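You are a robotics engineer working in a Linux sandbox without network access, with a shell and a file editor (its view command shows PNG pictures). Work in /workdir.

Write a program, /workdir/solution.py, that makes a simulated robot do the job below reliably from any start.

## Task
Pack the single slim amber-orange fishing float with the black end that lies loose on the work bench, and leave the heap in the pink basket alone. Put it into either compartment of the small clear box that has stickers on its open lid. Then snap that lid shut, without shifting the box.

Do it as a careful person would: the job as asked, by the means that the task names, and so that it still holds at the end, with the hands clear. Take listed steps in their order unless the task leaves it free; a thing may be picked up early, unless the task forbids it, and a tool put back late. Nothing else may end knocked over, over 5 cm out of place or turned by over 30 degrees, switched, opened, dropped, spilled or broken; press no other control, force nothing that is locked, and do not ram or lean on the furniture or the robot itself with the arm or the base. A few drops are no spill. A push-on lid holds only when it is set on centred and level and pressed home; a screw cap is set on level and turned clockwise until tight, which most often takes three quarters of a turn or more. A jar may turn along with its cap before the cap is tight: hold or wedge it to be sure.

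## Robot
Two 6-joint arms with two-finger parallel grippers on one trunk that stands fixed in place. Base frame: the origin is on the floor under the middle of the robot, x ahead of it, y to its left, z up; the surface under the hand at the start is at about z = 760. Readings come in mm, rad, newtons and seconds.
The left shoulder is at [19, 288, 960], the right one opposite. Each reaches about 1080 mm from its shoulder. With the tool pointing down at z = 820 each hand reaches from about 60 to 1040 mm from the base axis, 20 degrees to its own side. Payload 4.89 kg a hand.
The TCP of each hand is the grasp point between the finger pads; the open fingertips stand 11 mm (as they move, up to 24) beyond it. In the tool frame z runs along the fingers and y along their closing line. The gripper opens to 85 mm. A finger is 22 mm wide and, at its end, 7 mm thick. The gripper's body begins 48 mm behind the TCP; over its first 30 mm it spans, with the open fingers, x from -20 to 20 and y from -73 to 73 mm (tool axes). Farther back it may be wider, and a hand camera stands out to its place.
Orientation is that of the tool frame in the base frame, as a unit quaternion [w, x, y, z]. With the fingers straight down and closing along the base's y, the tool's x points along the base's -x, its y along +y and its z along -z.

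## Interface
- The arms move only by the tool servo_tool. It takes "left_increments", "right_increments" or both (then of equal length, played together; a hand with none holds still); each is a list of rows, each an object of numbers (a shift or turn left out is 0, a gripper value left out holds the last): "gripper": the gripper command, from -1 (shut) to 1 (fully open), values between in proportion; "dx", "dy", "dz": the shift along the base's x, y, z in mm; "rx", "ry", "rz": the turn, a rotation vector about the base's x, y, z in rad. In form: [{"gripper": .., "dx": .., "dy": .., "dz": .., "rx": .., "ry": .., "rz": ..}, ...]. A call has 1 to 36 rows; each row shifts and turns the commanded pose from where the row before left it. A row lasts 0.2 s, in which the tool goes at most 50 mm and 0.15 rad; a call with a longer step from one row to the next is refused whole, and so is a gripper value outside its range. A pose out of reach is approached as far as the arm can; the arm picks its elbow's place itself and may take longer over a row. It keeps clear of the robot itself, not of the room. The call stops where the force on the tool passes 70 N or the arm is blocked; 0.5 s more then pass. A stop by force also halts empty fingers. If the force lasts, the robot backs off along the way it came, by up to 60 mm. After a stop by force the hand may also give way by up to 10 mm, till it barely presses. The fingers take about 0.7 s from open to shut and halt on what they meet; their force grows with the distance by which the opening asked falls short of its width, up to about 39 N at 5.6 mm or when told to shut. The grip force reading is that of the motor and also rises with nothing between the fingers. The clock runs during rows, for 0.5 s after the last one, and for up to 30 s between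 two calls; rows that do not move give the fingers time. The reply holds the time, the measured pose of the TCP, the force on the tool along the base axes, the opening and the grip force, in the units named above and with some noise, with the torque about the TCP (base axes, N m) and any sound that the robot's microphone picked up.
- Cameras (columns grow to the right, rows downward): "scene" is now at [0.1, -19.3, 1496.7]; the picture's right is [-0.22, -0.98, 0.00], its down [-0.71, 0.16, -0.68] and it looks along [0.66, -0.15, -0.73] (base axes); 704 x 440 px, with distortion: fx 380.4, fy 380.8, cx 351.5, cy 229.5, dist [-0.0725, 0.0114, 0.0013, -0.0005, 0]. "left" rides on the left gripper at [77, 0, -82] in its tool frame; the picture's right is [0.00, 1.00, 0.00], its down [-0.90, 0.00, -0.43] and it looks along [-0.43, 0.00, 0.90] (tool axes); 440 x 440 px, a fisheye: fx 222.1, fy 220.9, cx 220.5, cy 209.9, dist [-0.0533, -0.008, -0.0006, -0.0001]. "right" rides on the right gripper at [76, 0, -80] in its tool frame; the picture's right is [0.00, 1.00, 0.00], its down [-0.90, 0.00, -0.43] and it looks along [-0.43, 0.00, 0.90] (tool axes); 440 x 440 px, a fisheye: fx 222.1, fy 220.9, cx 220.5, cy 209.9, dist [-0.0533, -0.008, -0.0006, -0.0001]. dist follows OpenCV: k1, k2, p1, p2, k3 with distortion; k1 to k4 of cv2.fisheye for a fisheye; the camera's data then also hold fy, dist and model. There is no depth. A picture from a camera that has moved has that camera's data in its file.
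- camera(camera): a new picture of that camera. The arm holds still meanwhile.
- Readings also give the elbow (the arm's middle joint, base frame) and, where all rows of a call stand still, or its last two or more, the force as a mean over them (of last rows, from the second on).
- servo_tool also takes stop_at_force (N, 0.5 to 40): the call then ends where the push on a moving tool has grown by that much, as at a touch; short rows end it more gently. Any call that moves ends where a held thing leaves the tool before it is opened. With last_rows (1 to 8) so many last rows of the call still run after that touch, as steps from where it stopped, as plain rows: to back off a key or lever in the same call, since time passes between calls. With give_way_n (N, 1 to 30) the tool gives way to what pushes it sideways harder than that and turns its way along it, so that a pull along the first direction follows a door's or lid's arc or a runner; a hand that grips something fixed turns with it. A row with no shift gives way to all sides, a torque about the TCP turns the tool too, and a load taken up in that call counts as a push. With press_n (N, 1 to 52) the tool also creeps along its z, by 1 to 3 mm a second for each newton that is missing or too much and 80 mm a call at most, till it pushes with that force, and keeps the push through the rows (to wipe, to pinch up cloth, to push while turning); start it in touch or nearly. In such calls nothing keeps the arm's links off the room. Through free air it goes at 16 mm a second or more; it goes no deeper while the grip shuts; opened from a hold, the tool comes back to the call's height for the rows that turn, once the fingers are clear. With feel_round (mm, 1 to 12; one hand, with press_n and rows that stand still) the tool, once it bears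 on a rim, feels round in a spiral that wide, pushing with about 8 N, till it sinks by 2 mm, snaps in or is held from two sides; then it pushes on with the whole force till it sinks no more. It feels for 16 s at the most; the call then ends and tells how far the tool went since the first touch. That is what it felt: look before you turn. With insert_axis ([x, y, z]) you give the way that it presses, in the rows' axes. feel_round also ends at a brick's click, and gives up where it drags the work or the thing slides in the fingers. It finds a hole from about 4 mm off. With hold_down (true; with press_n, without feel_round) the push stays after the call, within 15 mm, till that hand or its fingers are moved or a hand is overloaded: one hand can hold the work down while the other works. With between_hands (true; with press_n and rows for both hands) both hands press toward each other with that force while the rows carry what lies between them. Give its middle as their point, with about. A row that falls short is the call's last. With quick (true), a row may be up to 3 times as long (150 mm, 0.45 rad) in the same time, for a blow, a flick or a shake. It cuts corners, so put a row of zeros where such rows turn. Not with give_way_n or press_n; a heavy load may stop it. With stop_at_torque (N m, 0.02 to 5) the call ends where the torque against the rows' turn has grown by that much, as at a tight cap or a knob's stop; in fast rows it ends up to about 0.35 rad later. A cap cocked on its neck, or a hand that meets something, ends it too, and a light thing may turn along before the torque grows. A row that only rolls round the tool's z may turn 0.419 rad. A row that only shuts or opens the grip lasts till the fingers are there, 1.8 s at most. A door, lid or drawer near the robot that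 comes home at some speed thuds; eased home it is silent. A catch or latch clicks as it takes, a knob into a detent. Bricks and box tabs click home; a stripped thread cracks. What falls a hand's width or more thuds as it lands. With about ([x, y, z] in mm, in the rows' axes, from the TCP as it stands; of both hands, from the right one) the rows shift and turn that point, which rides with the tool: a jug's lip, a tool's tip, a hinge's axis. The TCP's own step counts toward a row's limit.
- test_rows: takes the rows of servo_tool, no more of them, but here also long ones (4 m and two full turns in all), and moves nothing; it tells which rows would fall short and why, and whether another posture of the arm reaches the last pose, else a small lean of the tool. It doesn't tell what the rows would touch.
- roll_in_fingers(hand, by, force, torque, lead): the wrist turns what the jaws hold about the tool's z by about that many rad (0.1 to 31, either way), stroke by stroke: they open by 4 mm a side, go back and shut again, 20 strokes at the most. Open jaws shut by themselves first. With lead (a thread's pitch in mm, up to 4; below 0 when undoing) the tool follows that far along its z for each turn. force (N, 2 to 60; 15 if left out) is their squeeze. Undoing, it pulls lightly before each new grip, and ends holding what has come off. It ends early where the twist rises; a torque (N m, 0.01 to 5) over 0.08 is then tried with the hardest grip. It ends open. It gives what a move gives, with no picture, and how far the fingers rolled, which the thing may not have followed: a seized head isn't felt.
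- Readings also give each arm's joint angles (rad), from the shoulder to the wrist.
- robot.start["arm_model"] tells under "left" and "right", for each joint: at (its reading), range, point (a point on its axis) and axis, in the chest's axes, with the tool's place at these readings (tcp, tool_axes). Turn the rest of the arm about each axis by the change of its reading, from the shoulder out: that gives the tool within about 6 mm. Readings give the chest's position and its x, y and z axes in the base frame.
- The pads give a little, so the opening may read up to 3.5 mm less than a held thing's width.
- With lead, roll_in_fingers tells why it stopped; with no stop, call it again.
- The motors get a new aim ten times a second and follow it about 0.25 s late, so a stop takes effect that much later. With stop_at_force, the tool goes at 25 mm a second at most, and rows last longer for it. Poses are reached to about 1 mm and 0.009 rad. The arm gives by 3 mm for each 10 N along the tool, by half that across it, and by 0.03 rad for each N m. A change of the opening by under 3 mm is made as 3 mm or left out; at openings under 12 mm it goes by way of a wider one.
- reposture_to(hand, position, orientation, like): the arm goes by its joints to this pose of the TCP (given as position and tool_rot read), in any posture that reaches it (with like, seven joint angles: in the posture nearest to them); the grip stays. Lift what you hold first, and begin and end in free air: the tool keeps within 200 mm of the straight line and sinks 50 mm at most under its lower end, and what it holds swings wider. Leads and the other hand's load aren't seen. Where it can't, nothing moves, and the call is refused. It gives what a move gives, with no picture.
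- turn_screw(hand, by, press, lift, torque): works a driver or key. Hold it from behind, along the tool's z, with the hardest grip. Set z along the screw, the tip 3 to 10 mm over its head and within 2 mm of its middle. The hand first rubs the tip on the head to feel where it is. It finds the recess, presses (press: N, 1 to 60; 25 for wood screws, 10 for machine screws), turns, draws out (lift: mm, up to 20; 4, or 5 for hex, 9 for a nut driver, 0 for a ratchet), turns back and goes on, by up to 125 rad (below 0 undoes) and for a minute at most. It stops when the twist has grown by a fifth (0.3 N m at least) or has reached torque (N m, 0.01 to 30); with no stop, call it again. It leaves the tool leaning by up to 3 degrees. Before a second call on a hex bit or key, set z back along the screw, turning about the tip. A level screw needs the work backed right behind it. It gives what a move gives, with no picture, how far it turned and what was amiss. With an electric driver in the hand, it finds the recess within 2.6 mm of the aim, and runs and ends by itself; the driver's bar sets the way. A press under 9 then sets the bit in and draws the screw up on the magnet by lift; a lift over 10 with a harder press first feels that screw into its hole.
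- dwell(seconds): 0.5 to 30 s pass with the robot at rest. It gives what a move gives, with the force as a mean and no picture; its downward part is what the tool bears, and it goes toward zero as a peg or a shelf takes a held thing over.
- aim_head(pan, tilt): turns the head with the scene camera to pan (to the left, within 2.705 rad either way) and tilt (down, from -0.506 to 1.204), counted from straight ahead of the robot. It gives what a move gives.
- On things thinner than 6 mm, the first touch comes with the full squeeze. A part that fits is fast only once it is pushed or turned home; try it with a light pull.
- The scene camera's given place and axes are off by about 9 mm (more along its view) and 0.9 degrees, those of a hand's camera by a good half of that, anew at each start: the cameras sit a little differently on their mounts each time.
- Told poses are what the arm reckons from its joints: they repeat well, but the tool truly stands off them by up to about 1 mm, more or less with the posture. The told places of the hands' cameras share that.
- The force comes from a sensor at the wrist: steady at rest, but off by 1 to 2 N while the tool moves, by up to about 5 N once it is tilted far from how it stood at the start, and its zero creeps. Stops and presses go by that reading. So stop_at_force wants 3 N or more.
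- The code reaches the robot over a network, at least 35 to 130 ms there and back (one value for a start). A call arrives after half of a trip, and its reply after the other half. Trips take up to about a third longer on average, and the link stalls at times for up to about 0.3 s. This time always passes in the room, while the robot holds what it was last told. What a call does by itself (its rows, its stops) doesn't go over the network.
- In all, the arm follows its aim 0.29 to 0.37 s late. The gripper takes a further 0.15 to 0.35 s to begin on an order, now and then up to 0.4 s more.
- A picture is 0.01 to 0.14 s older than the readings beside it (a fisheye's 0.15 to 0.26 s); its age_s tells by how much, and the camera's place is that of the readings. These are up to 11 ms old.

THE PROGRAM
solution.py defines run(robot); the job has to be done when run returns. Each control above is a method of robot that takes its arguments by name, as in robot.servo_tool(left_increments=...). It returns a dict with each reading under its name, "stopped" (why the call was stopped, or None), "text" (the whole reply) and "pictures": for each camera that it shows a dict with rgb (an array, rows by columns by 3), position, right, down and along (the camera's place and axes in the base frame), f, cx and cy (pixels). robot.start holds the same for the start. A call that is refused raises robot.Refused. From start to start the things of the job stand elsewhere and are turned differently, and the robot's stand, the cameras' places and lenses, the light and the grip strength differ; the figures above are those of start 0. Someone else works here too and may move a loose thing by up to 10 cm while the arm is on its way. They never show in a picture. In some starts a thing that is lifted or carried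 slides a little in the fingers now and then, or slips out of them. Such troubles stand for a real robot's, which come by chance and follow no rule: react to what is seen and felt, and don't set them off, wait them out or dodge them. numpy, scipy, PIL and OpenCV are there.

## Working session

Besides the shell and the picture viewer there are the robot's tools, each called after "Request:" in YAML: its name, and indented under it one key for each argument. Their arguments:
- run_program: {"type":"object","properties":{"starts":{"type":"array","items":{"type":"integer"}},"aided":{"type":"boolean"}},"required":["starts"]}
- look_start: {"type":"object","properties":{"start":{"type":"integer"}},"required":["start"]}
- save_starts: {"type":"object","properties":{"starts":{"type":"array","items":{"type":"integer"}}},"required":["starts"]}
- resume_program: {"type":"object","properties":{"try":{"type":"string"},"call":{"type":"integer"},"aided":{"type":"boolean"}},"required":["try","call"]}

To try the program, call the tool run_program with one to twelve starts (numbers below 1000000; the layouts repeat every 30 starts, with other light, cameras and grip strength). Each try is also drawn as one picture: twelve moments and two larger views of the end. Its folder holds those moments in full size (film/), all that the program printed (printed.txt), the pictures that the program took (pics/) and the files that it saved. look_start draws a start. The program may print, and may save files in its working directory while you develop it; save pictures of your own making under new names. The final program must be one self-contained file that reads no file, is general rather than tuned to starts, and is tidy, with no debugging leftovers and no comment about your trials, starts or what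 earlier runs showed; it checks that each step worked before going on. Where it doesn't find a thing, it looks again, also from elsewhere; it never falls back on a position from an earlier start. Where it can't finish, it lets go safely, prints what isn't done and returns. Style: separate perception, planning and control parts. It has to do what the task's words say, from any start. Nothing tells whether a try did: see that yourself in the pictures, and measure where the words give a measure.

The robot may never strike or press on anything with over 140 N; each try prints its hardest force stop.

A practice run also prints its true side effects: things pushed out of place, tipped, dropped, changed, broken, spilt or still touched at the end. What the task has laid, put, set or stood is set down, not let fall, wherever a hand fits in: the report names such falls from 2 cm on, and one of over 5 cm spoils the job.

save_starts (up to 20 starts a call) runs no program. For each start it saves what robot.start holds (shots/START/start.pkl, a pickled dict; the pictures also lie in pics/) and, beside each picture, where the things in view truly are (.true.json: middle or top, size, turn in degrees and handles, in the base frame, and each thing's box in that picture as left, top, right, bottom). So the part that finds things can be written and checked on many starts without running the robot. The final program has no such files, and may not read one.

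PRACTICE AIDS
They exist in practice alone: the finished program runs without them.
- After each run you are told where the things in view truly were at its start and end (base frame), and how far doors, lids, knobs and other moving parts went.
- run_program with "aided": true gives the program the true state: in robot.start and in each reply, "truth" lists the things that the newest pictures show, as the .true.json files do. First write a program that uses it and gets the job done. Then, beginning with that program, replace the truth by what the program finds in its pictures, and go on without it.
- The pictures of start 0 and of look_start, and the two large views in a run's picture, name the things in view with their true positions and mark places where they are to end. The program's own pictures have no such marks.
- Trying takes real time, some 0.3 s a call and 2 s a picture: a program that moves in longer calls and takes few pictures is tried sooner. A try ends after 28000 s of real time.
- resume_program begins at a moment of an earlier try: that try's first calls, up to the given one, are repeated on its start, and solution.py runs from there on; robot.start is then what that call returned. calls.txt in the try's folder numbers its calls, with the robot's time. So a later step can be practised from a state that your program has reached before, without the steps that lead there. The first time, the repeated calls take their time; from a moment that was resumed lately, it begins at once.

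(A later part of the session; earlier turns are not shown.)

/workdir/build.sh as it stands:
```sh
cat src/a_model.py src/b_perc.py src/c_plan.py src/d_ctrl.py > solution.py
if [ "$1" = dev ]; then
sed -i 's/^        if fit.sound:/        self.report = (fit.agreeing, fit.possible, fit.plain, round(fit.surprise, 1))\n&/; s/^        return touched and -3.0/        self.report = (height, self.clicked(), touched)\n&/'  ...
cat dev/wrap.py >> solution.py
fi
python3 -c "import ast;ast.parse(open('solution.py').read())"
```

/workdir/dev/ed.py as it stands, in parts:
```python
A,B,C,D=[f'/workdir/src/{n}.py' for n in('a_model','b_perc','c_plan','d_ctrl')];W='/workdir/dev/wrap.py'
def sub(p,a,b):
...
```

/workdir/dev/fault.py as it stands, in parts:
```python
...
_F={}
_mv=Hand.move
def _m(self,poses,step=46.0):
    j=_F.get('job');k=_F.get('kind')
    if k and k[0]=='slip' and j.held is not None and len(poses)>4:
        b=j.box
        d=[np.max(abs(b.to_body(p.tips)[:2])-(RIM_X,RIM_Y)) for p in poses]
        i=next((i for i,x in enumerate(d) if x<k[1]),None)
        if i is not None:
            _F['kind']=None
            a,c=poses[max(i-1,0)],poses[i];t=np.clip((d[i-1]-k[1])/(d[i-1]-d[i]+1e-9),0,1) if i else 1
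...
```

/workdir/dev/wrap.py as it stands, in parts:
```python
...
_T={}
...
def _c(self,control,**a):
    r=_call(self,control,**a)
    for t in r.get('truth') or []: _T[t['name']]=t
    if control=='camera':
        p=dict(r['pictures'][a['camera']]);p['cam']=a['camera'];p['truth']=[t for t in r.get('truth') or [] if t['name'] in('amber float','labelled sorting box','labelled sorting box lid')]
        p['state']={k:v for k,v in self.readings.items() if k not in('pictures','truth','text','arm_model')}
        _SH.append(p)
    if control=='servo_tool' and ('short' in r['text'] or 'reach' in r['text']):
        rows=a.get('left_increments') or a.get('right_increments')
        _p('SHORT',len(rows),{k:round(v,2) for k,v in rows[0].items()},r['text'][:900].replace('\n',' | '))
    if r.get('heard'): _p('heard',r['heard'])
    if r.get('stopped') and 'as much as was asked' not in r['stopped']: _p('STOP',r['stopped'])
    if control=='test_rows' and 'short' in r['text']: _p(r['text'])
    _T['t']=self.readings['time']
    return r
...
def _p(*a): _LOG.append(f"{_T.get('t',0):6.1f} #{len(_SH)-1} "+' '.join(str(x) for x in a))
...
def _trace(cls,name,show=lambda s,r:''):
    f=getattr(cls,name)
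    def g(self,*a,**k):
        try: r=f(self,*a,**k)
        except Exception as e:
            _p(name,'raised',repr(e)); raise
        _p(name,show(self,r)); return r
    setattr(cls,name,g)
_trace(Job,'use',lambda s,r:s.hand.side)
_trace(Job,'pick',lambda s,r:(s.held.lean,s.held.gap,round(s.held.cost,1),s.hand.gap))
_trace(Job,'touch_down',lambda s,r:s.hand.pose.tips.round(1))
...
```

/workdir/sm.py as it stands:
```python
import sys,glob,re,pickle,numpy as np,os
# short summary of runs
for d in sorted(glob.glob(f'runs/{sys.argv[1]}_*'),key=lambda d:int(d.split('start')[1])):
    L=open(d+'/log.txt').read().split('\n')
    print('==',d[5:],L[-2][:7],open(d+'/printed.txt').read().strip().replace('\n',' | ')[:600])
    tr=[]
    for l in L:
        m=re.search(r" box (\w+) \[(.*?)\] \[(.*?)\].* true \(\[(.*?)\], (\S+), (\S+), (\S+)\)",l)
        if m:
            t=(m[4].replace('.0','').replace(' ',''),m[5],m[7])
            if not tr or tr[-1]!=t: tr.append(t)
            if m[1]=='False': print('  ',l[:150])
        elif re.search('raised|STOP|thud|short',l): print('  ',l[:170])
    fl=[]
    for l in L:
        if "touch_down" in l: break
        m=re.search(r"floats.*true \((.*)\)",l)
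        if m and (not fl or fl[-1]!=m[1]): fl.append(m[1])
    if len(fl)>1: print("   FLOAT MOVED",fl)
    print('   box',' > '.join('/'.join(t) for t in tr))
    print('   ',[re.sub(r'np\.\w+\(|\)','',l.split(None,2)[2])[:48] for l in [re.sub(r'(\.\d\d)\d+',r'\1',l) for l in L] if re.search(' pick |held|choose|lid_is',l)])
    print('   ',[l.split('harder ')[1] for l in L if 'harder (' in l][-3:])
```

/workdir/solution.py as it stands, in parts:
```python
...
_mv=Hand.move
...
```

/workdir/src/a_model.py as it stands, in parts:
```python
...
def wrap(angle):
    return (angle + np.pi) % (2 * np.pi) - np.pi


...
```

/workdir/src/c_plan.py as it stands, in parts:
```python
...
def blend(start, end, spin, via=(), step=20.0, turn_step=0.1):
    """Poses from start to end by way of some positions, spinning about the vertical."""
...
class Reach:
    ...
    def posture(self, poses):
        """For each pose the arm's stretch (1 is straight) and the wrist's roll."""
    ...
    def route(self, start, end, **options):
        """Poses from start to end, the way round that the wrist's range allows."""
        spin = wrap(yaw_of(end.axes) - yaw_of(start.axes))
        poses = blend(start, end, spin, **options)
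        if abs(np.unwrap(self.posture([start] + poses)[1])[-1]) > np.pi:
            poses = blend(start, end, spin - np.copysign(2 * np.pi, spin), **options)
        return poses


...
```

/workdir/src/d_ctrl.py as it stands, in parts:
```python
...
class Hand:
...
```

Request:
run_program:
  starts: [20,25]
  aided: true

```text
start 20: the program ran to its end; ended at 36 s after 27 calls; force stops 0; side effects: none; picture: runs/021_start20/film.png
truly, at the start (base frame, mm): amber float middle [743.0, 203.0, 765.0], turned 36.0 degrees; labelled sorting box middle [548.0, -239.0, 775.0], turned -166.0 degrees; labelled sorting box lid middle [566.0, -311.0, 827.0], turned to 120.1 degrees (shut 0.0, open 182.0)
truly, at the end (base frame, mm): amber float middle [743.0, 203.0, 765.0], turned 36.0 degrees; labelled sorting box middle [548.0, -239.0, 775.0], turned -166.0 degrees; labelled sorting box lid middle [566.0, -311.0, 827.0], turned to 120.1 degrees (shut 0.0, open 182.0); white bottle cap middle [840.0, -400.0, 766.0], turned -90.0 degrees; mobile phone middle [786.0, -506.0, 764.0], turned -84.0 degrees
truly, parts that move: labelled sorting box lid turns from 0 (shut) to 182 (open) degrees: 120.1 at the start, 120.1 to 120.1 on the way, 120.1 at the end; pliers handle turns from 0 (shut) to 28 (open) degrees: 0 at the start, 0 to 0 on the way, 0 at the end
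Trying again: the right hand did not get to its place (fell short).
Trying again: the right hand did not get to its place (fell short).
Trying again: the right hand did not get to its place (fell short).
Trying again: the right hand did not get to its place (fell short).
Trying again: the right hand did not get to its place (fell short).
Trying again: the right hand did not get to its place (fell short).
Trying again: the right hand did not get to its place (fell short).
Trying again: the right hand did not get to its place (fell short).
Not done: the float is not in the box and the lid is not snapped shut (too many attempts).

start 25: the program ran to its end; ended at 43 s after 28 calls; force stops 0; side effects: none; picture: runs/021_start25/film.png
truly, at the start (base frame, mm): amber float middle [613.0, 181.0, 765.0], turned -27.0 degrees; labelled sorting box middle [635.0, -236.0, 775.0], turned 16.0 degrees; labelled sorting box lid middle [614.0, -165.0, 827.0], turned to 120.1 degrees (shut 0.0, open 182.0); small lime float middle [924.0, 22.0, 819.0], turned 79.0 degrees; pink float middle [919.0, -22.0, 819.0], turned -50.0 degrees; wooden float middle [917.0, -2.0, 818.0], turned 149.0 degrees; small lime float middle [942.0, 25.0, 821.0], turned -32.0 degrees; wooden float middle [928.0, -52.0, 823.0], turned -85.0 degrees; wooden float middle [918.0, -73.0, 822.0], turned 36.0 degrees; pink basket middle [939.0, -61.0, 842.0], turned -86.0 degrees; small lime float middle [928.0, -82.0, 829.0], turned 64.0 degrees; red and navy float middle [957.0, 3.0, 814.0], turned -169.0 degrees; pink float middle [965.0, -7.0, 811.0], turned 33.0 degrees; pink float middle [976.0, 15.0, 815.0], turned -68.0 degrees; red and navy float middle [972.0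, -26.0, 819.0], turned 30.0 degrees; orange float middle [987.0, 18.0, 821.0], turned -85.0 degrees
truly, at the end (base frame, mm): amber float middle [613.0, 181.0, 765.0], turned -27.0 degrees; labelled sorting box middle [635.0, -236.0, 775.0], turned 16.0 degrees; labelled sorting box lid middle [614.0, -165.0, 827.0], turned to 120.1 degrees (shut 0.0, open 182.0); lime barrel float middle [851.0, -129.0, 808.0], turned -81.0 degrees; white bottle cap middle [790.0, -400.0, 766.0], turned -90.0 degrees; mobile phone middle [736.0, -506.0, 764.0], turned -84.0 degrees; wooden float middle [936.0, -133.0, 818.0], turned 53.0 degrees; wooden float middle [918.0, -73.0, 822.0], turned 36.0 degrees; steel rod middle [888.0, -381.0, 762.0], turned -87.0 degrees; small lime float middle [928.0, -82.0, 829.0], turned 64.0 degrees; pliers handle middle [882.0, -407.0, 765.0], turned to 0.0 degrees (shut 0.0, open 28.0); flat-nosed pliers middle [882.0, -421.0, 764.0], turned -90.0 degrees; small lime float middle [956.0, -125.0, 822.0], turned 55.0 degrees; pink basket middle [939.0, -61.0, 842.0], turned -86.0 degrees; wooden float middle [928.0, -52.0, 823.0], turned -85.0 degrees; pink float middle [919.0, -22.0, 819.0], turned -50.0 degrees
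truly, parts that move: labelled sorting box lid turns from 0 (shut) to 182 (open) degrees: 120.1 at the start, 120.1 to 120.1 on the way, 120.1 at the end; pliers handle turns from 0 (shut) to 28 (open) degrees: 0 at the start, 0 to 0 on the way, 0 at the end
Trying again: the right hand did not get to its place (fell short).
Trying again: the right hand did not get to its place (fell short).
Trying again: the right hand did not get to its place (fell short).
Trying again: the right hand did not get to its place (fell short).
Trying again: the right hand did not get to its place (fell short).
Trying again: the right hand did not get to its place (fell short).
Trying again: the right hand did not get to its place (fell short).
Trying again: the right hand did not get to its place (fell short).
Not done: the float is not in the box and the lid is not snapped shut (too many attempts).
```

```bash
cd /workdir && head -24 runs/021_start20/log.txt | cut -c1-800; echo; sed -n '8,20p' runs/021_start25/log.txt | cut -c1-500
```

```text
   0.0 #-1 move left 14 [ 559.   46. 1056.] [ 380.  570. 1080.] stretch 0.748 roll [ 0.43 -0.83] joints [0.428, 0.295, 0.0, 1.454, 1.747, 1.571, 0.426]
   3.9 #-1 move right 7 [ 487. -357. 1081.] [ 380. -570. 1080.] stretch 0.585 roll [0.17 0.83] joints [-0.169, -0.187, 0.0, 1.895, 1.71, 1.571, -0.171]
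   7.5 #0 floats [([735.0, 201.2], 38)] true ([743.0, 203.0, 765.0], 36.0)
   7.5 #0 use right
   7.5 #0 move right 11 [ 379. -570. 1080.] [ 590. -232.  945.] stretch 0.613 roll [0.83 0.16] joints [-0.829, -0.398, 0.0, 2.046, 1.648, 1.571, -0.831]
  11.8 #1 box True [137.0, 137.0, 137.0, 0.2] [543.6, -247.1, 760.1, -165.6, 120.1] st 0.95 true ([548.0, -239.0, 775.0], -166.0, 0, 120.1)
  11.8 #1 move right 13 [ 589. -232.  945.] [ 560. -310. 1005.] stretch 0.611 roll [ 0.16 -1.27] joints [0.099, 0.237, 0.0, 1.829, 2.068, 1.571, -0.161]
  16.2 #2 box True [122.0, 137.0, 137.0, 7.2] [548.2, -238.5, 760.0, -165.7, 120.2] st 0.91 true ([548.0, -239.0, 775.0], -166.0, 0, 120.1)
  16.2 #2 move right 13 [ 560. -310. 1005.] [ 503. -265.  945.] stretch 0.597 roll [-1.27 -2.94] joints [-0.052, 0.061, 0.0, 1.868, 1.929, 1.566, 1.267]
  20.2 #3 box True [119.0, 137.0, 137.0, 0.5] [548.4, -238.3, 760.0, -165.7, 120.1] st 0.87 true ([548.0, -239.0, 775.0], -166.0, 0, 120.1)
  20.2 #3 move right 48 [ 503. -266.  946.] [687. 189. 945.] stretch 0.975 roll [-2.94 -9.8 ] joints [0.047, 0.028, 0.0, 2.068, 2.093, 1.573, 2.943]
  20.2 #3 SHORT 36 {'dx': 3.9, 'dy': 9.67, 'dz': -0.01, 'rx': 0.0, 'ry': -0.0, 'rz': -0.13} time: 21.5 | left_position: [379.0, 569.6, 1080.3] | left_tool_rot: [0.0, 0.0, 1.0, 0.0] | left_contact_force: [0.1, -0.2, -0.9] | left_torque: [0.03, 0.01, 0.0] | left_finger_gap: 85.2 | left_grip_force: 0.0 | left_joint angles: [-0.829, -0.398, 0.0, 2.044, 1.646, 1.571, -0.829] | left_elbow: [-46.1, 294.0, 1352.0] | right_position: [506.4, -259.4, 946.0] | right_tool_rot: [-0.002, 0.998, 0.069, -0.002] | right_contact_force: [0.0, -0.5, 0.3] | right_torque: [0.07, 0.0, 0.0] | right_finger_gap: 85.2 | right_grip_force: 0.0 | right_joint angles: [0.058, 0.038, 0.0, 2.056, 2.093,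 1.566, 3.061] | right_elbow: [75.9, -412.2, 1385.0] | right hand out of reach, approached as far as the arm can: row 2 (ro
  21.5 #3 SHORT 14 {'dx': 3.9, 'dy': 9.67, 'dz': -0.01, 'rx': 0.0, 'ry': 0.0, 'rz': -0.13} time: 22.4 | left_position: [379.1, 569.6, 1080.3] | left_tool_rot: [0.0, 0.0, 1.0, 0.0] | left_contact_force: [0.1, -0.2, -1.0] | left_torque: [0.02, 0.01, 0.0] | left_finger_gap: 85.2 | left_grip_force: 0.0 | left_joint angles: [-0.829, -0.398, 0.0, 2.044, 1.646, 1.571, -0.829] | left_elbow: [-46.1, 294.0, 1352.0] | right_position: [506.6, -259.3, 945.8] | right_tool_rot: [-0.002, 0.998, 0.068, -0.002] | right_contact_force: [0.0, -0.2, 0.3] | right_torque: [0.03, 0.0, 0.01] | right_finger_gap: 85.2 | right_grip_force: 0.0 | right_joint angles: [0.058, 0.04, 0.0, 2.056, 2.093, 1.567, 3.061] | right_elbow: [75.9, -412.2, 1385.0] | right hand out of reach, approached as far as the arm can: row 1 (row
  22.4 #3 move right 48 [ 507. -259.  946.] [685. 194. 945.] stretch 0.978 roll [-3.06 -9.91] joints [0.058, 0.04, 0.0, 2.056, 2.093, 1.567, 3.061]
  22.4 #3 SHORT 36 {'dx': 3.81, 'dy': 9.65, 'dz': -0.02, 'rx': -0.0, 'ry': -0.0, 'rz': -0.13} time: 23.3 | left_position: [379.1, 569.6, 1080.3] | left_tool_rot: [0.0, 0.0, 1.0, 0.0] | left_contact_force: [0.1, -0.7, -1.2] | left_torque: [0.09, 0.01, 0.01] | left_finger_gap: 85.2 | left_grip_force: 0.0 | left_joint angles: [-0.829, -0.398, 0.0, 2.044, 1.646, 1.571, -0.829] | left_elbow: [-46.1, 294.0, 1352.0] | right_position: [507.6, -260.3, 945.9] | right_tool_rot: [-0.007, 0.998, 0.068, -0.001] | right_contact_force: [-0.1, 0.3, -0.2] | right_torque: [-0.03, 0.0, 0.02] | right_finger_gap: 85.2 | right_grip_force: 0.0 | right_joint angles: [0.051, 0.04, 0.0, 2.058, 2.093, 1.559, 3.054] | right_elbow: [75.9, -412.2, 1385.0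] | right hand out of reach, approached as far as the arm can: row 
  23.3 #3 SHORT 14 {'dx': 3.81, 'dy': 9.65, 'dz': -0.02, 'rx': 0.0, 'ry': -0.0, 'rz': -0.13} time: 24.2 | left_position: [379.0, 569.6, 1080.3] | left_tool_rot: [0.0, 0.0, 1.0, 0.0] | left_contact_force: [0.1, -0.3, -0.6] | left_torque: [0.03, 0.01, 0.0] | left_finger_gap: 85.2 | left_grip_force: 0.1 | left_joint angles: [-0.829, -0.398, 0.0, 2.044, 1.646, 1.571, -0.829] | left_elbow: [-46.1, 294.0, 1352.0] | right_position: [507.6, -260.3, 945.9] | right_tool_rot: [-0.007, 0.998, 0.064, -0.001] | right_contact_force: [-0.2, -0.4, -0.3] | right_torque: [0.06, -0.02, 0.01] | right_finger_gap: 85.2 | right_grip_force: 0.1 | right_joint angles: [0.051, 0.038, 0.0, 2.058, 2.093, 1.559, 3.063] | right_elbow: [75.9, -412.2, 1385.0] | right hand out of reach, approached as far as the arm can: row
  24.2 #3 move right 48 [ 508. -260.  946.] [685. 195. 945.] stretch 0.979 roll [-3.06 -9.92] joints [0.051, 0.038, 0.0, 2.058, 2.093, 1.559, 3.063]
  24.2 #3 SHORT 36 {'dx': 3.78, 'dy': 9.68, 'dz': -0.02, 'rx': -0.0, 'ry': -0.0, 'rz': -0.13} time: 25.1 | left_position: [379.0, 569.6, 1080.3] | left_tool_rot: [0.0, 0.0, 1.0, 0.0] | left_contact_force: [-0.1, -0.5, -0.9] | left_torque: [0.06, -0.02, 0.0] | left_finger_gap: 85.2 | left_grip_force: 0.1 | left_joint angles: [-0.829, -0.398, 0.0, 2.044, 1.646, 1.571, -0.829] | left_elbow: [-46.1, 294.0, 1352.0] | right_position: [507.6, -261.4, 945.8] | right_tool_rot: [-0.007, 0.998, 0.064, -0.001] | right_contact_force: [0.1, 0.1, -0.7] | right_torque: [-0.01, 0.03, 0.02] | right_finger_gap: 85.2 | right_grip_force: 0.1 | right_joint angles: [0.047, 0.038, 0.0, 2.058, 2.093, 1.557, 3.061] | right_elbow: [75.9, -412.2, 1385.0] | right hand out of reach, approached as far as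 the arm can: ro
  25.1 #3 SHORT 14 {'dx': 3.78, 'dy': 9.68, 'dz': -0.02, 'rx': 0.0, 'ry': -0.0, 'rz': -0.13} time: 26.0 | left_position: [379.1, 569.6, 1080.3] | left_tool_rot: [0.0, 0.0, 1.0, 0.0] | left_contact_force: [0.0, -0.4, -0.8] | left_torque: [0.05, 0.0, 0.01] | left_finger_gap: 85.2 | left_grip_force: 0.1 | left_joint angles: [-0.829, -0.398, 0.0, 2.044, 1.646, 1.571, -0.829] | left_elbow: [-46.1, 294.0, 1352.0] | right_position: [508.6, -261.4, 945.6] | right_tool_rot: [-0.011, 0.998, 0.064, -0.002] | right_contact_force: [-0.4, 0.6, -0.3] | right_torque: [-0.08, -0.05, 0.01] | right_finger_gap: 85.2 | right_grip_force: 0.1 | right_joint angles: [0.042, 0.038, 0.0, 2.058, 2.093, 1.55, 3.056] | right_elbow: [75.9, -412.2, 1385.0] | right hand out of reach, approached as far as the arm can: row 
  26.0 #3 move right 48 [ 509. -261.  946.] [685. 195. 945.] stretch 0.979 roll [-3.06 -9.92] joints [0.042, 0.038, 0.0, 2.058, 2.093, 1.55, 3.056]
  26.0 #3 SHORT 36 {'dx': 3.76, 'dy': 9.71, 'dz': -0.01, 'rx': -0.0, 'ry': -0.0, 'rz': -0.13} time: 26.9 | left_position: [379.0, 569.6, 1080.3] | left_tool_rot: [0.0, 0.0, 1.0, 0.0] | left_contact_force: [0.4, -0.5, -0.8] | left_torque: [0.06, 0.04, -0.01] | left_finger_gap: 85.2 | left_grip_force: 0.0 | left_joint angles: [-0.829, -0.398, 0.0, 2.044, 1.646, 1.571, -0.829] | left_elbow: [-46.1, 294.0, 1352.0] | right_position: [508.6, -262.4, 945.8] | right_tool_rot: [-0.011, 0.998, 0.059, -0.002] | right_contact_force: [-0.6, 0.3, -0.1] | right_torque: [-0.04, -0.07, 0.02] | right_finger_gap: 85.2 | right_grip_force: 0.0 | right_joint angles: [0.04, 0.038, 0.0, 2.058, 2.094, 1.548, 3.063] | right_elbow: [75.9, -412.2, 1385.0] | right hand out of reach, approached as far as the arm can: r
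  26.9 #3 SHORT 14 {'dx': 3.76, 'dy': 9.71, 'dz': -0.01, 'rx': 0.0, 'ry': -0.0, 'rz': -0.13} time: 27.8 | left_position: [379.0, 569.6, 1080.3] | left_tool_rot: [0.0, 0.0, 1.0, 0.0] | left_contact_force: [0.2, -0.3, -0.9] | left_torque: [0.04, 0.02, 0.0] | left_finger_gap: 85.2 | left_grip_force: 0.1 | left_joint angles: [-0.829, -0.398, 0.0, 2.044, 1.646, 1.571, -0.829] | left_elbow: [-46.1, 294.0, 1352.0] | right_position: [508.6, -262.2, 945.7] | right_tool_rot: [-0.011, 0.998, 0.059, -0.002] | right_contact_force: [-0.7, 0.4, 0.0] | right_torque: [-0.04, -0.07, 0.02] | right_finger_gap: 85.2 | right_grip_force: 0.1 | right_joint angles: [0.04, 0.038, 0.0, 2.058, 2.094, 1.55, 3.063] | right_elbow: [75.9, -412.2, 1385.0] | right hand out of reach, approached as far as the arm can: row 1 
  27.8 #3 move right 48 [ 509. -262.  946.] [685. 195. 945.] stretch 0.979 roll [-3.06 -9.93] joints [0.04, 0.038, 0.0, 2.058, 2.094, 1.55, 3.063]
  27.8 #3 SHORT 36 {'dx': 3.76, 'dy': 9.73, 'dz': -0.01, 'rx': -0.0, 'ry': -0.0, 'rz': -0.13} time: 28.7 | left_position: [379.1, 569.6, 1080.3] | left_tool_rot: [0.0, 0.0, 1.0, 0.0] | left_contact_force: [0.2, -0.1, -1.0] | left_torque: [0.0, 0.01, 0.01] | left_finger_gap: 85.2 | left_grip_force: 0.0 | left_joint angles: [-0.829, -0.398, 0.0, 2.044, 1.646, 1.571, -0.829] | left_elbow: [-46.1, 294.0, 1352.0] | right_position: [508.6, -263.3, 945.5] | right_tool_rot: [-0.016, 0.998, 0.059, -0.001] | right_contact_force: [-0.2, 0.1, -0.4] | right_torque: [0.0, 0.0, 0.01] | right_finger_gap: 85.2 | right_grip_force: 0.1 | right_joint angles: [0.033, 0.037, 0.0, 2.061, 2.094, 1.539, 3.056] | right_elbow: [75.0, -412.1, 1385.1] | right hand out of reach, approached as far as the arm can: row 1 

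  16.7 #2 box True [137.0, 137.0, 137.0, 12.5] [635.1, -234.9, 760.2, 16.3, 119.7] st 0.94 true ([635.0, -236.0, 775.0], 16.0, 0, 120.1)
  16.7 #2 move right 36 [ 609. -182. 1005.] [ 583. -234.  945.] stretch 0.686 roll [ 1.67 -2.95] joints [0.183, 0.262, 0.0, 1.63, 1.897, 1.569, -1.669]
  26.1 #3 box True [137.0, 137.0, 137.0, 0.7] [635.4, -234.7, 760.1, 16.3, 119.7] st 0.95 true ([635.0, -236.0, 775.0], 16.0, 0, 120.1)
  26.1 #3 move right 48 [ 584. -234.  946.] [567. 189. 945.] stretch 0.878 roll [-2.95 -9.84] joints [0.098, 0.227, 0.0, 1.84, 2.066, 1.573, 2.955]
  26.1 #3 SHORT 36 {'dx': -0.37, 'dy': 8.99, 'dz': -0.01, 'rx': 0.0, 'ry': -0.0, 'rz': -0.13} time: 27.3 | left_position: [380.4, 569.4, 1080.5] | left_tool_rot: [0.0, 0.0, 1.0, 0.0] | left_contact_force: [0.1, -0.2, 0.2] | left_torque: [0.03, 0.02, -0.01] | left_finger_gap: 85.3 | left_grip_force: 0.0 | left_joint angles: [-0.826, -0.396, 0.0, 2.042, 1.648, 1.571, -0.824] | left_elbow: [-46.0, 295.0, 1351.8] | right_position: [584.6, -228.4, 945.5] | right_tool_rot: [0.001, 0.995, 0.095, -0.001
  27.3 #3 SHORT 14 {'dx': -0.37, 'dy': 8.99, 'dz': -0.01, 'rx': 0.0, 'ry': 0.0, 'rz': -0.13} time: 28.2 | left_position: [380.4, 569.4, 1080.5] | left_tool_rot: [0.0, 0.0, 1.0, 0.0] | left_contact_force: [0.4, -0.2, 0.1] | left_torque: [0.04, 0.05, -0.01] | left_finger_gap: 85.3 | left_grip_force: 0.1 | left_joint angles: [-0.826, -0.396, 0.0, 2.042, 1.646, 1.571, -0.826] | left_elbow: [-46.0, 295.0, 1351.8] | right_position: [584.2, -229.4, 945.7] | right_tool_rot: [0.0, 0.995, 0.095, -0.001] |
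  28.2 #3 move right 48 [ 584. -229.  946.] [566. 193. 945.] stretch 0.882 roll [-3.06 -9.95] joints [0.106, 0.23, 0.0, 1.836, 2.065, 1.571, 3.058]
  28.2 #3 SHORT 36 {'dx': -0.39, 'dy': 9.0, 'dz': -0.01, 'rx': 0.0, 'ry': -0.0, 'rz': -0.13} time: 29.2 | left_position: [380.4, 569.3, 1080.5] | left_tool_rot: [0.0, 0.0, 1.0, 0.0] | left_contact_force: [0.3, -0.3, 0.4] | left_torque: [0.06, 0.03, 0.0] | left_finger_gap: 85.3 | left_grip_force: 0.0 | left_joint angles: [-0.826, -0.396, 0.0, 2.042, 1.646, 1.571, -0.826] | left_elbow: [-46.0, 295.0, 1351.8] | right_position: [584.2, -229.4, 945.6] | right_tool_rot: [-0.003, 0.996, 0.091, 0.0] | r
  29.2 #3 SHORT 14 {'dx': -0.39, 'dy': 9.0, 'dz': -0.01, 'rx': 0.0, 'ry': -0.0, 'rz': -0.13} time: 30.1 | left_position: [380.4, 569.4, 1080.5] | left_tool_rot: [0.0, 0.0, 1.0, 0.0] | left_contact_force: [0.4, 0.0, 0.4] | left_torque: [0.02, 0.04, 0.0] | left_finger_gap: 85.3 | left_grip_force: 0.0 | left_joint angles: [-0.826, -0.396, 0.0, 2.042, 1.646, 1.571, -0.826] | left_elbow: [-46.0, 295.0, 1351.8] | right_position: [584.1, -230.1, 945.4] | right_tool_rot: [-0.003, 0.996, 0.092, 0.0] | ri
  30.1 #3 move right 48 [ 584. -230.  945.] [566. 194. 945.] stretch 0.882 roll [-3.06 -9.95] joints [0.101, 0.229, 0.0, 1.838, 2.066, 1.566, 3.06]
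  30.1 #3 SHORT 36 {'dx': -0.39, 'dy': 9.02, 'dz': -0.01, 'rx': -0.0, 'ry': -0.0, 'rz': -0.13} time: 31.1 | left_position: [380.4, 569.4, 1080.5] | left_tool_rot: [0.0, 0.0, 1.0, 0.0] | left_contact_force: [0.4, -0.2, 0.2] | left_torque: [0.04, 0.06, 0.0] | left_finger_gap: 85.3 | left_grip_force: 0.0 | left_joint angles: [-0.826, -0.396, 0.0, 2.042, 1.646, 1.571, -0.826] | left_elbow: [-46.0, 295.0, 1351.8] | right_position: [584.2, -230.2, 945.4] | right_tool_rot: [-0.003, 0.996, 0.092, 0.0] |
  31.1 #3 SHORT 14 {'dx': -0.39, 'dy': 9.02, 'dz': -0.01, 'rx': -0.0, 'ry': -0.0, 'rz': -0.13} time: 32.0 | left_position: [380.4, 569.4, 1080.5] | left_tool_rot: [0.0, 0.0, 1.0, 0.0] | left_contact_force: [0.2, -0.3, 0.2] | left_torque: [0.05, 0.03, -0.01] | left_finger_gap: 85.3 | left_grip_force: 0.0 | left_joint angles: [-0.826, -0.396, 0.0, 2.042, 1.646, 1.571, -0.826] | left_elbow: [-46.0, 295.0, 1351.8] | right_position: [585.0, -231.4, 945.5] | right_tool_rot: [-0.007, 0.996, 0.088, 0.0]
  32.0 #3 move right 48 [ 585. -231.  946.] [566. 194. 945.] stretch 0.882 roll [-3.06 -9.96] joints [0.096, 0.227, 0.0, 1.84, 2.066, 1.557, 3.061]
```

```bash
cd /workdir && cat dev/ed.py && python3 - <<'E'
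s=open('src/c_plan.py').read()
old='''        if abs(np.unwrap(self.posture([start] + poses)[1])[-1]) > np.pi:
            poses = blend(start, end, spin - np.copysign(2 * np.pi, spin), **options)
        return poses
'''
new='''        roll = np.unwrap(self.posture([start] + poses)[1])[-1]
        if abs(roll) > np.pi:
            poses = blend(start, end, spin - np.copysign(2 * np.pi, roll), **options)
        return poses
'''
assert old in s
open('src/c_plan.py','w').write(s.replace(old,new))
E
python3 - <<'E'
s=open('/workdir/dev/wrap.py').read()
s=s.replace("r['text'][:900].replace('\\n',' | '))","r['text'].split('right_elbow')[-1][:400].replace('\\n',' | '))")
s=s.replace("_trace(Job,'use'","""_mv=Hand.move
def _m(self,poses,step=46.0):
    st,ro=self.reach.posture([self.pose]+poses)
    try: return _mv(self,poses,step)
    finally:
        f=self.link.readings[self.side+'_contact_force']
        _p('move',self.side,len(poses),poses[-1].position.round(),'stretch',st.max().round(3),'roll',np.unwrap(ro)[[0,-1]].round(2),'F',f,'basket',_T.get('pink basket',{}).get('centre'))
Hand.move=_m
_trace(Job,'use'""",1)
s=s.replace("(s.held.lean,s.held.gap,round(s.held.cost,1),s.hand.gap)","(s.held.lean,s.held.gap,round(s.held.cost,1),round(s.held.room,1),s.hand.gap)")
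open('/workdir/dev/wrap.py','w').write(s)
E
sh build.sh dev
```

```text
A,B,C,D=[f'/workdir/src/{n}.py' for n in('a_model','b_perc','c_plan','d_ctrl')];W='/workdir/dev/wrap.py'
def sub(p,a,b):
    s=open(p).read(); assert s.count(a)==1,(p,a,s.count(a)); open(p,'w').write(s.replace(a,b))
def between(p,a,b,new):
    s=open(p).read(); assert s.count(a)==1,(a,s.count(a)); i=s.index(a); j=s.index(b,i+1); open(p,'w').write(s[:i]+new+s[j:])
```

View /workdir/runs/020_start23/film.png

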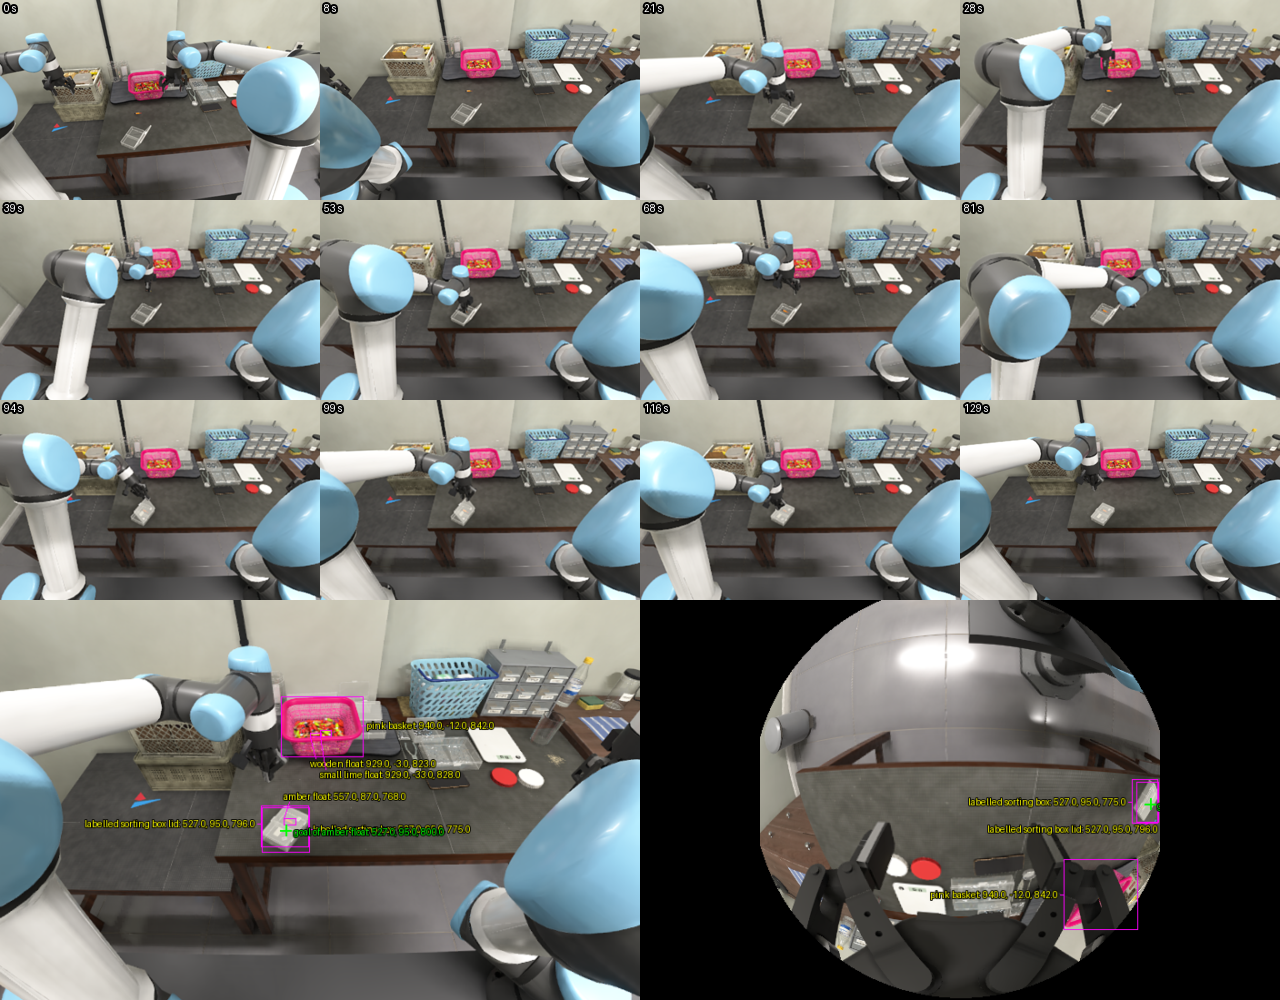

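Request:
run_program:
  starts: [20,25,21,22,23]
  aided: true

```text
start 20: the program ran to its end; ended at 145 s after 69 calls; force stops 0; side effects: none; picture: runs/022_start20/film.png
truly, at the start (base frame, mm): amber float middle [743.0, 203.0, 765.0], turned 36.0 degrees; labelled sorting box middle [548.0, -239.0, 775.0], turned -166.0 degrees; labelled sorting box lid middle [566.0, -311.0, 827.0], turned to 120.1 degrees (shut 0.0, open 182.0)
truly, at the end (base frame, mm): amber float middle [578.0, -225.0, 768.0], turned -77.0 degrees; labelled sorting box middle [549.0, -239.0, 775.0], turned -167.0 degrees; labelled sorting box lid middle [549.0, -239.0, 796.0], turned to -0.0 degrees (shut 0.0, open 182.0); white bottle cap middle [840.0, -400.0, 766.0], turned -90.0 degrees; mobile phone middle [786.0, -506.0, 764.0], turned -84.0 degrees
truly, parts that move: labelled sorting box lid turns from 0 (shut) to 182 (open) degrees: 120.1 at the start, -0 to 120.1 on the way, -0 at the end; pliers handle turns from 0 (shut) to 28 (open) degrees: 0 at the start, 0 to 0 on the way, 0 at the end; swivel box lid turns from 0 (shut) to 182 (open) degrees: -0 at the start, -0 to -0 on the way, -0 at the end
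Done: the float is in the box and the lid is snapped shut.

start 25: the program ran to its end; ended at 167 s after 74 calls; force stops 0; side effects: none; picture: runs/022_start25/film.png
truly, at the start (base frame, mm): amber float middle [613.0, 181.0, 765.0], turned -27.0 degrees; labelled sorting box middle [635.0, -236.0, 775.0], turned 16.0 degrees; labelled sorting box lid middle [614.0, -165.0, 827.0], turned to 120.1 degrees (shut 0.0, open 182.0); small lime float middle [924.0, 22.0, 819.0], turned 79.0 degrees; pink float middle [919.0, -22.0, 819.0], turned -50.0 degrees; wooden float middle [917.0, -2.0, 818.0], turned 149.0 degrees; small lime float middle [942.0, 25.0, 821.0], turned -32.0 degrees; wooden float middle [928.0, -52.0, 823.0], turned -85.0 degrees; wooden float middle [918.0, -73.0, 822.0], turned 36.0 degrees; pink basket middle [939.0, -61.0, 842.0], turned -86.0 degrees; small lime float middle [928.0, -82.0, 829.0], turned 64.0 degrees; red and navy float middle [957.0, 3.0, 814.0], turned -169.0 degrees; pink float middle [965.0, -7.0, 811.0], turned 33.0 degrees; pink float middle [976.0, 15.0, 815.0], turned -68.0 degrees; red and navy float middle [972.0, -26.0, 819.0], turned 30.0 degrees; orange float middle [987.0, 18.0, 821.0], turned -85.0 degrees
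truly, at the end (base frame, mm): amber float middle [608.0, -248.0, 768.0], turned 107.0 degrees; labelled sorting box middle [636.0, -234.0, 775.0], turned 17.0 degrees; labelled sorting box lid middle [636.0, -234.0, 796.0], turned to -0.0 degrees (shut 0.0, open 182.0); white bottle cap middle [790.0, -400.0, 766.0], turned -90.0 degrees; mobile phone middle [736.0, -506.0, 764.0], turned -84.0 degrees; steel rod middle [888.0, -381.0, 762.0], turned -87.0 degrees; pliers handle middle [882.0, -407.0, 765.0], turned to 0.0 degrees (shut 0.0, open 28.0); wooden float middle [936.0, -133.0, 818.0], turned 53.0 degrees; flat-nosed pliers middle [882.0, -421.0, 764.0], turned -90.0 degrees; small lime float middle [928.0, -82.0, 829.0], turned 64.0 degrees; wooden float middle [918.0, -73.0, 822.0], turned 36.0 degrees; small lime float middle [956.0, -125.0, 822.0], turned 55.0 degrees; pink basket middle [939.0, -61.0, 842.0], turned -86.0 degrees; frosted sorting box middle [982.0, -249.0, 805.0], turned -89.0 degrees; wooden float middle [928.0, -52.0, 823.0], turned -85.0 degrees; swivel bag middle [865.0, -504.0, 774.0], turned 5.0 degrees
truly, parts that move: labelled sorting box lid turns from 0 (shut) to 182 (open) degrees: 120.1 at the start, -0 to 120.1 on the way, -0 at the end; pliers handle turns from 0 (shut) to 28 (open) degrees: 0 at the start, 0 to 0 on the way, 0 at the end
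Done: the float is in the box and the lid is snapped shut.

start 21: the program ran to its end; ended at 139 s after 72 calls; force stops 0; side effects: none; picture: runs/022_start21/film.png
truly, at the start (base frame, mm): amber float middle [780.0, 54.0, 765.0], turned 10.0 degrees; labelled sorting box middle [751.0, -172.0, 775.0], turned -23.0 degrees; labelled sorting box lid middle [780.0, -104.0, 827.0], turned to 120.1 degrees (shut 0.0, open 182.0); white bottle cap middle [840.0, -400.0, 766.0], turned -90.0 degrees; mobile phone middle [786.0, -506.0, 764.0], turned -84.0 degrees; pliers handle middle [932.0, -407.0, 765.0], turned to 0.0 degrees (shut 0.0, open 28.0); flat-nosed pliers middle [932.0, -421.0, 764.0], turned -90.0 degrees; steel rod middle [938.0, -381.0, 762.0], turned -87.0 degrees; swivel box lid middle [916.0, -548.0, 800.0], turned to -0.0 degrees (shut 0.0, open 182.0); swivel bag middle [915.0, -504.0, 774.0], turned 5.0 degrees
truly, at the end (base frame, mm): amber float middle [721.0, -164.0, 768.0], turned 66.0 degrees; labelled sorting box middle [750.0, -171.0, 775.0], turned -24.0 degrees; labelled sorting box lid middle [750.0, -171.0, 796.0], turned to -0.0 degrees (shut 0.0, open 182.0); small lime float middle [909.0, -151.0, 818.0], turned 130.0 degrees; wooden float middle [901.0, -102.0, 820.0], turned -63.0 degrees; orange float middle [918.0, -132.0, 815.0], turned -41.0 degrees; orange float middle [907.0, -116.0, 812.0], turned -141.0 degrees; lime barrel float middle [899.0, -78.0, 822.0], turned -47.0 degrees; orange float middle [916.0, -151.0, 804.0], turned 175.0 degrees; small lime float middle [910.0, -88.0, 814.0], turned -19.0 degrees; wooden float middle [933.0, -161.0, 810.0], turned 172.0 degrees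; orange float middle [925.0, -133.0, 800.0], turned -77.0 degrees; orange float middle [935.0, -132.0, 810.0], turned -71.0 degrees; red and navy float middle [900.0, -65.0, 814.0], turned -117.0 degrees; wooden float middle [890.0, -34.0, 819.0], turned 90.0 degrees; orange float middle [935.0, -83.0, 822.0], turned 4.0 degrees
truly, parts that move: labelled sorting box lid turns from 0 (shut) to 182 (open) degrees: 120.1 at the start, -0 to 120.1 on the way, -0 at the end; pliers handle turns from 0 (shut) to 28 (open) degrees: 0 at the start, 0 to 0 on the way, 0 at the end; swivel box lid turns from 0 (shut) to 182 (open) degrees: -0 at the start, -0 to -0 on the way, -0 at the end
Done: the float is in the box and the lid is snapped shut.

start 22: the program ran to its end; ended at 150 s after 73 calls; force stops 0; side effects: none; picture: runs/022_start22/film.png
truly, at the start (base frame, mm): amber float middle [559.0, -11.0, 765.0], turned 100.0 degrees; labelled sorting box middle [652.0, -244.0, 775.0], turned -12.0 degrees; labelled sorting box lid middle [668.0, -172.0, 827.0], turned to 120.1 degrees (shut 0.0, open 182.0); mobile phone middle [736.0, -456.0, 764.0], turned -84.0 degrees; white bottle cap middle [790.0, -350.0, 766.0], turned -90.0 degrees; small lime float middle [924.0, 72.0, 819.0], turned 79.0 degrees; red jar lid middle [750.0, -670.0, 767.0], turned -90.0 degrees; wooden float middle [918.0, -23.0, 822.0], turned 36.0 degrees; swivel box lid middle [866.0, -498.0, 800.0], turned to -0.0 degrees (shut 0.0, open 182.0); wooden float middle [928.0, -2.0, 823.0], turned -85.0 degrees
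truly, at the end (base frame, mm): amber float middle [623.0, -241.0, 768.0], turned 79.0 degrees; labelled sorting box middle [653.0, -243.0, 775.0], turned -12.0 degrees; labelled sorting box lid middle [653.0, -243.0, 796.0], turned to -0.0 degrees (shut 0.0, open 182.0); white bottle cap middle [790.0, -350.0, 766.0], turned -90.0 degrees; mobile phone middle [736.0, -456.0, 764.0], turned -84.0 degrees; wooden float middle [846.0, -74.0, 821.0], turned -79.0 degrees; pliers handle middle [882.0, -357.0, 765.0], turned to 0.0 degrees (shut 0.0, open 28.0); steel rod middle [888.0, -331.0, 762.0], turned -87.0 degrees; flat-nosed pliers middle [882.0, -371.0, 764.0], turned -90.0 degrees; swivel bag middle [865.0, -454.0, 774.0], turned 5.0 degrees; swivel box lid middle [866.0, -498.0, 800.0], turned to -0.0 degrees (shut 0.0, open 182.0); swivel box middle [866.0, -498.0, 777.0], turned -87.0 degrees; wooden float middle [936.0, -83.0, 818.0], turned 53.0 degrees; wooden float middle [840.0, 16.0, 819.0], turned 90.0 degrees; frosted sorting box middle [982.0, -199.0, 805.0], turned -89.0 degrees; small lime float middle [956.0, -75.0, 822.0], turned 55.0 degrees
truly, parts that move: labelled sorting box lid turns from 0 (shut) to 182 (open) degrees: 120.1 at the start, -0 to 120.5 on the way, -0 at the end; swivel box lid turns from 0 (shut) to 182 (open) degrees: -0 at the start, -0 to -0 on the way, -0 at the end; pliers handle turns from 0 (shut) to 28 (open) degrees: 0 at the start, 0 to 0 on the way, 0 at the end
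Done: the float is in the box and the lid is snapped shut.

start 23: the program ran to its end; ended at 130 s after 68 calls; force stops 0; side effects: none; picture: runs/022_start23/film.png
truly, at the start (base frame, mm): amber float middle [734.0, 69.0, 765.0], turned -91.0 degrees; labelled sorting box middle [525.0, 95.0, 775.0], turned 151.0 degrees; labelled sorting box lid middle [489.0, 31.0, 827.0], turned to 120.1 degrees (shut 0.0, open 182.0); lime barrel float middle [909.0, -58.0, 817.0], turned 79.0 degrees; white bottle cap middle [790.0, -350.0, 766.0], turned -90.0 degrees; wooden float middle [918.0, -23.0, 822.0], turned 36.0 degrees; small lime float middle [928.0, -33.0, 829.0], turned 64.0 degrees; wooden float middle [936.0, -83.0, 818.0], turned 53.0 degrees; orange float middle [936.0, -68.0, 813.0], turned 27.0 degrees; knotted bead bag middle [973.0, 448.0, 856.0], turned -93.0 degrees; maroon bead bag middle [968.0, 512.0, 853.0], turned -93.0 degrees; pink basket middle [939.0, -11.0, 842.0], turned -86.0 degrees; small lime float middle [956.0, -75.0, 822.0], turned 55.0 degrees; wooden float middle [928.0, -2.0, 823.0], turned -85.0 degrees; large lime float middle [951.0, -39.0, 819.0], turned -109.0 degrees; small paper bag middle [991.0, 515.0, 852.0]
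truly, at the end (base frame, mm): amber float middle [556.0, 88.0, 768.0], turned -121.0 degrees; labelled sorting box middle [526.0, 97.0, 775.0], turned 149.0 degrees; labelled sorting box lid middle [526.0, 96.0, 796.0], turned to -0.0 degrees (shut 0.0, open 182.0); wooden float middle [929.0, -3.0, 823.0], turned -86.0 degrees; pink basket middle [941.0, -12.0, 842.0], turned -86.0 degrees; small lime float middle [929.0, -33.0, 828.0], turned 64.0 degrees
truly, parts that move: labelled sorting box lid turns from 0 (shut) to 182 (open) degrees: 120.1 at the start, -0 to 120.1 on the way, -0 at the end
Done: the float is in the box and the lid is snapped shut.
```

```bash
cd /workdir && grep -E "move|pick|choose|use|held" runs/022_start23/log.txt | cut -c1-210; python3 sm.py 022 | grep -vE "^   box"
```

```text
   2.7 #-1 move left 8 [ 380.  570. 1080.] stretch 0.704 roll [-0.25 -0.83] F [0.3, -0.6, -0.1] basket [939.0, -11.0, 842.0]
   6.4 #-1 move right 13 [ 380. -570. 1080.] stretch 0.74 roll [-0.24  0.83] F [0.4, 0.0, -0.2] basket [939.0, -11.0, 842.0]
   7.7 #0 use left
  13.2 #0 move left 14 [591.  65. 945.] stretch 0.7 roll [-0.83 -0.15] F [-0.1, 0.0, -0.2] basket [939.0, -11.0, 842.0]
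  17.7 #1 move left 13 [ 493.   43. 1005.] stretch 0.7 roll [-0.14 -1.61] F [0.2, 0.1, -0.1] basket [939.0, -11.0, 842.0]
  21.4 #2 move left 11 [468.  91. 945.] stretch 0.662 roll [-1.61 -2.89] F [0.2, 0.1, -0.1] basket [939.0, -11.0, 842.0]
  24.2 #3 move left 7 [720.  69. 945.] stretch 0.826 roll [-2.89 -2.65] F [-0.5, -0.2, -0.2] basket [939.0, -11.0, 842.0]
  24.2 #4 use left
  28.4 #4 move left 12 [734.  70. 945.] stretch 0.84 roll [-2.66 -1.3 ] F [0.1, 0.1, 0.2] basket [939.0, -11.0, 842.0]
  32.2 #4 move left 1 [734.  70. 830.] stretch 0.84 roll [-1.29 -1.3 ] F [0.3, 0.0, -0.2] basket [939.0, -11.0, 842.0]
  34.3 #5 move left 2 [733.  68. 798.] stretch 0.805 roll [-1.3 -1.3] F [0.0, 0.0, 0.5] basket [939.0, -11.0, 842.0]
  41.4 #5 move left 2 [733.  68. 826.] stretch 0.801 roll [-1.3 -1.3] F [0.4, 0.1, -0.3] basket [939.0, -11.0, 842.0]
  41.4 #5 pick (0, 30.0, 3.0, 8.5, 9.1)
  41.4 #6 held -1.7884834663625997
  43.7 #6 move left 5 [673.  68. 826.] stretch 0.801 roll [-1.3  -1.28] F [0.3, 0.0, 0.2] basket [939.0, -11.0, 842.0]
  43.7 #7 held -2.116477272727273
  46.8 #7 move left 9 [553.  84. 827.] stretch 0.737 roll [-1.28 -1.72] F [0.7, -0.4, 0.2] basket [939.0, -11.0, 842.0]
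  46.8 #8 held -1.8513189448441247
  48.4 #8 move left 1 [553.  84. 827.] stretch 0.605 roll [-1.72 -1.72] F [0.4, 0.0, 0.0] basket [941.0, -12.0, 842.0]
  58.3 #8 move left 1 [553.  84. 838.] stretch 0.609 roll [-1.72 -1.72] F [0.2, 0.0, -0.3] basket [941.0, -12.0, 842.0]
  60.6 #8 move left 4 [528.  40. 945.] stretch 0.658 roll [-1.72 -1.63] F [0.2, 0.4, 0.1] basket [941.0, -12.0, 842.0]
  64.6 #9 move left 4 [468. 117. 945.] stretch 0.658 roll [-1.64 -1.72] F [0.3, -0.1, -0.1] basket [941.0, -12.0, 842.0]
  64.6 #10 use left
  68.7 #10 move left 13 [561.  58. 945.] stretch 0.676 roll [-1.72 -0.12] F [-0.4, 0.0, -0.1] basket [941.0, -12.0, 842.0]
  68.7 #11 choose_pinch Pinch(corner=-1, facing=1, lean=0, until=np.float64(0.8726646259971648))
  71.4 #11 move left 5 [507. -48. 937.] stretch 0.754 roll [-0.12  0.3 ] F [-0.3, -0.8, -0.3] basket [941.0, -12.0, 842.0]
  74.8 #11 move left 2 [516. -33. 907.] stretch 0.749 roll [0.29 0.27] F [-0.2, -1.6, -0.6] basket [941.0, -12.0, 842.0]
  76.9 #12 move left 2 [526. -16. 872.] stretch 0.73 roll [0.28 0.24] F [-0.5, -0.7, -0.4] basket [941.0, -12.0, 842.0]
  78.4 #13 move left 1 [526. -16. 872.] stretch 0.709 roll [0.23 0.24] F [-0.6, -1.2, -0.5] basket [941.0, -12.0, 842.0]
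  96.0 #14 move left 1 [595. 104. 900.] stretch 0.679 roll [-0.5  -0.55] F [-0.1, -1.5, 0.7] basket [941.0, -12.0, 842.0]
  99.0 #15 move left 8 [510.  69. 945.] stretch 0.697 roll [-0.55 -0.12] F [0.5, 0.0, 0.1] basket [941.0, -12.0, 842.0]
 102.7 #15 move left 2 [510.  69. 897.] stretch 0.621 roll [-0.12 -0.12] F [0.4, -0.1, 0.1] basket [941.0, -12.0, 842.0]
== 022_start20  142.3  Done: the float is in the box and the lid is snapped shut.
    ['pick (-0.17, 30.0, 1.8, 60.0, 9.2', 'held 2.58', 'held 2.86', 'held 2.94', 'choose_pinch Pinch(corner=-1, facing=1, lean=0, ', 'lid_is_shut (np.True_, (0.75, True, True']
    ['(800.0, 10.4)', '(799.4, 13.1)', '(797.1, 10.5)']
== 022_start21  136.2  Done: the float is in the box and the lid is snapped shut.
    ['pick (0, 30.0, 0.6, 30.4, 9.1', 'held -1.40', 'held -1.73', 'held -0.92', 'choose_pinch Pinch(corner=-1, facing=1, lean=0.2', 'lid_is_shut (np.True_, (1.16, True, True']
    ['(799.2, 19.1)', '(799.0, 21.0)', '(796.8, 18.7)']
== 022_start22  147.4  Done: the float is in the box and the lid is snapped shut.
     16.4 #2 box False [66.0, 137.0, 137.0, 4.4] [664.1, -238.6, 760.1, -12.5, 119.3] st 0.28 true ([652.0, -244.0, 775.0], -12.0, 0, 120.1)
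    ['pick (0, 30.0, 0.0, 30.6, 9.2', 'held -1.59', 'held -0.93', 'held -0.72', 'choose_pinch Pinch(corner=1, facing=1, lean=0, u', 'lid_is_shut (np.True_, (0.91, True, True']
    ['(799.6, 14.6)', '(799.4, 16.3)', '(796.8, 13.9)']
== 022_start23  126.8  Done: the float is in the box and the lid is snapped shut.
    ['pick (0, 30.0, 3.0, 8.5, 9.1', 'held -1.78', 'held -2.11', 'held -1.85', 'choose_pinch Pinch(corner=-1, facing=1, lean=0, ', 'lid_is_shut (np.True_, (0.10, True, True']
    ['(800.2, 9.9)', '(799.9, 11.9)', '(797.4, 9.7)']
== 022_start25  164.5  Done: the float is in the box and the lid is snapped shut.
    ['pick (0, 30.0, 0.0, 60.0, 9.2', 'held -2.01', 'held -2.94', 'held -2.76', 'choose_pinch Pinch(corner=1, facing=1, lean=0, u', 'lid_is_shut (np.True_, (0.67, True, True']
    ['(799.3, 16.1)', '(799.0, 18.5)', '(796.9, 15.6)']
```

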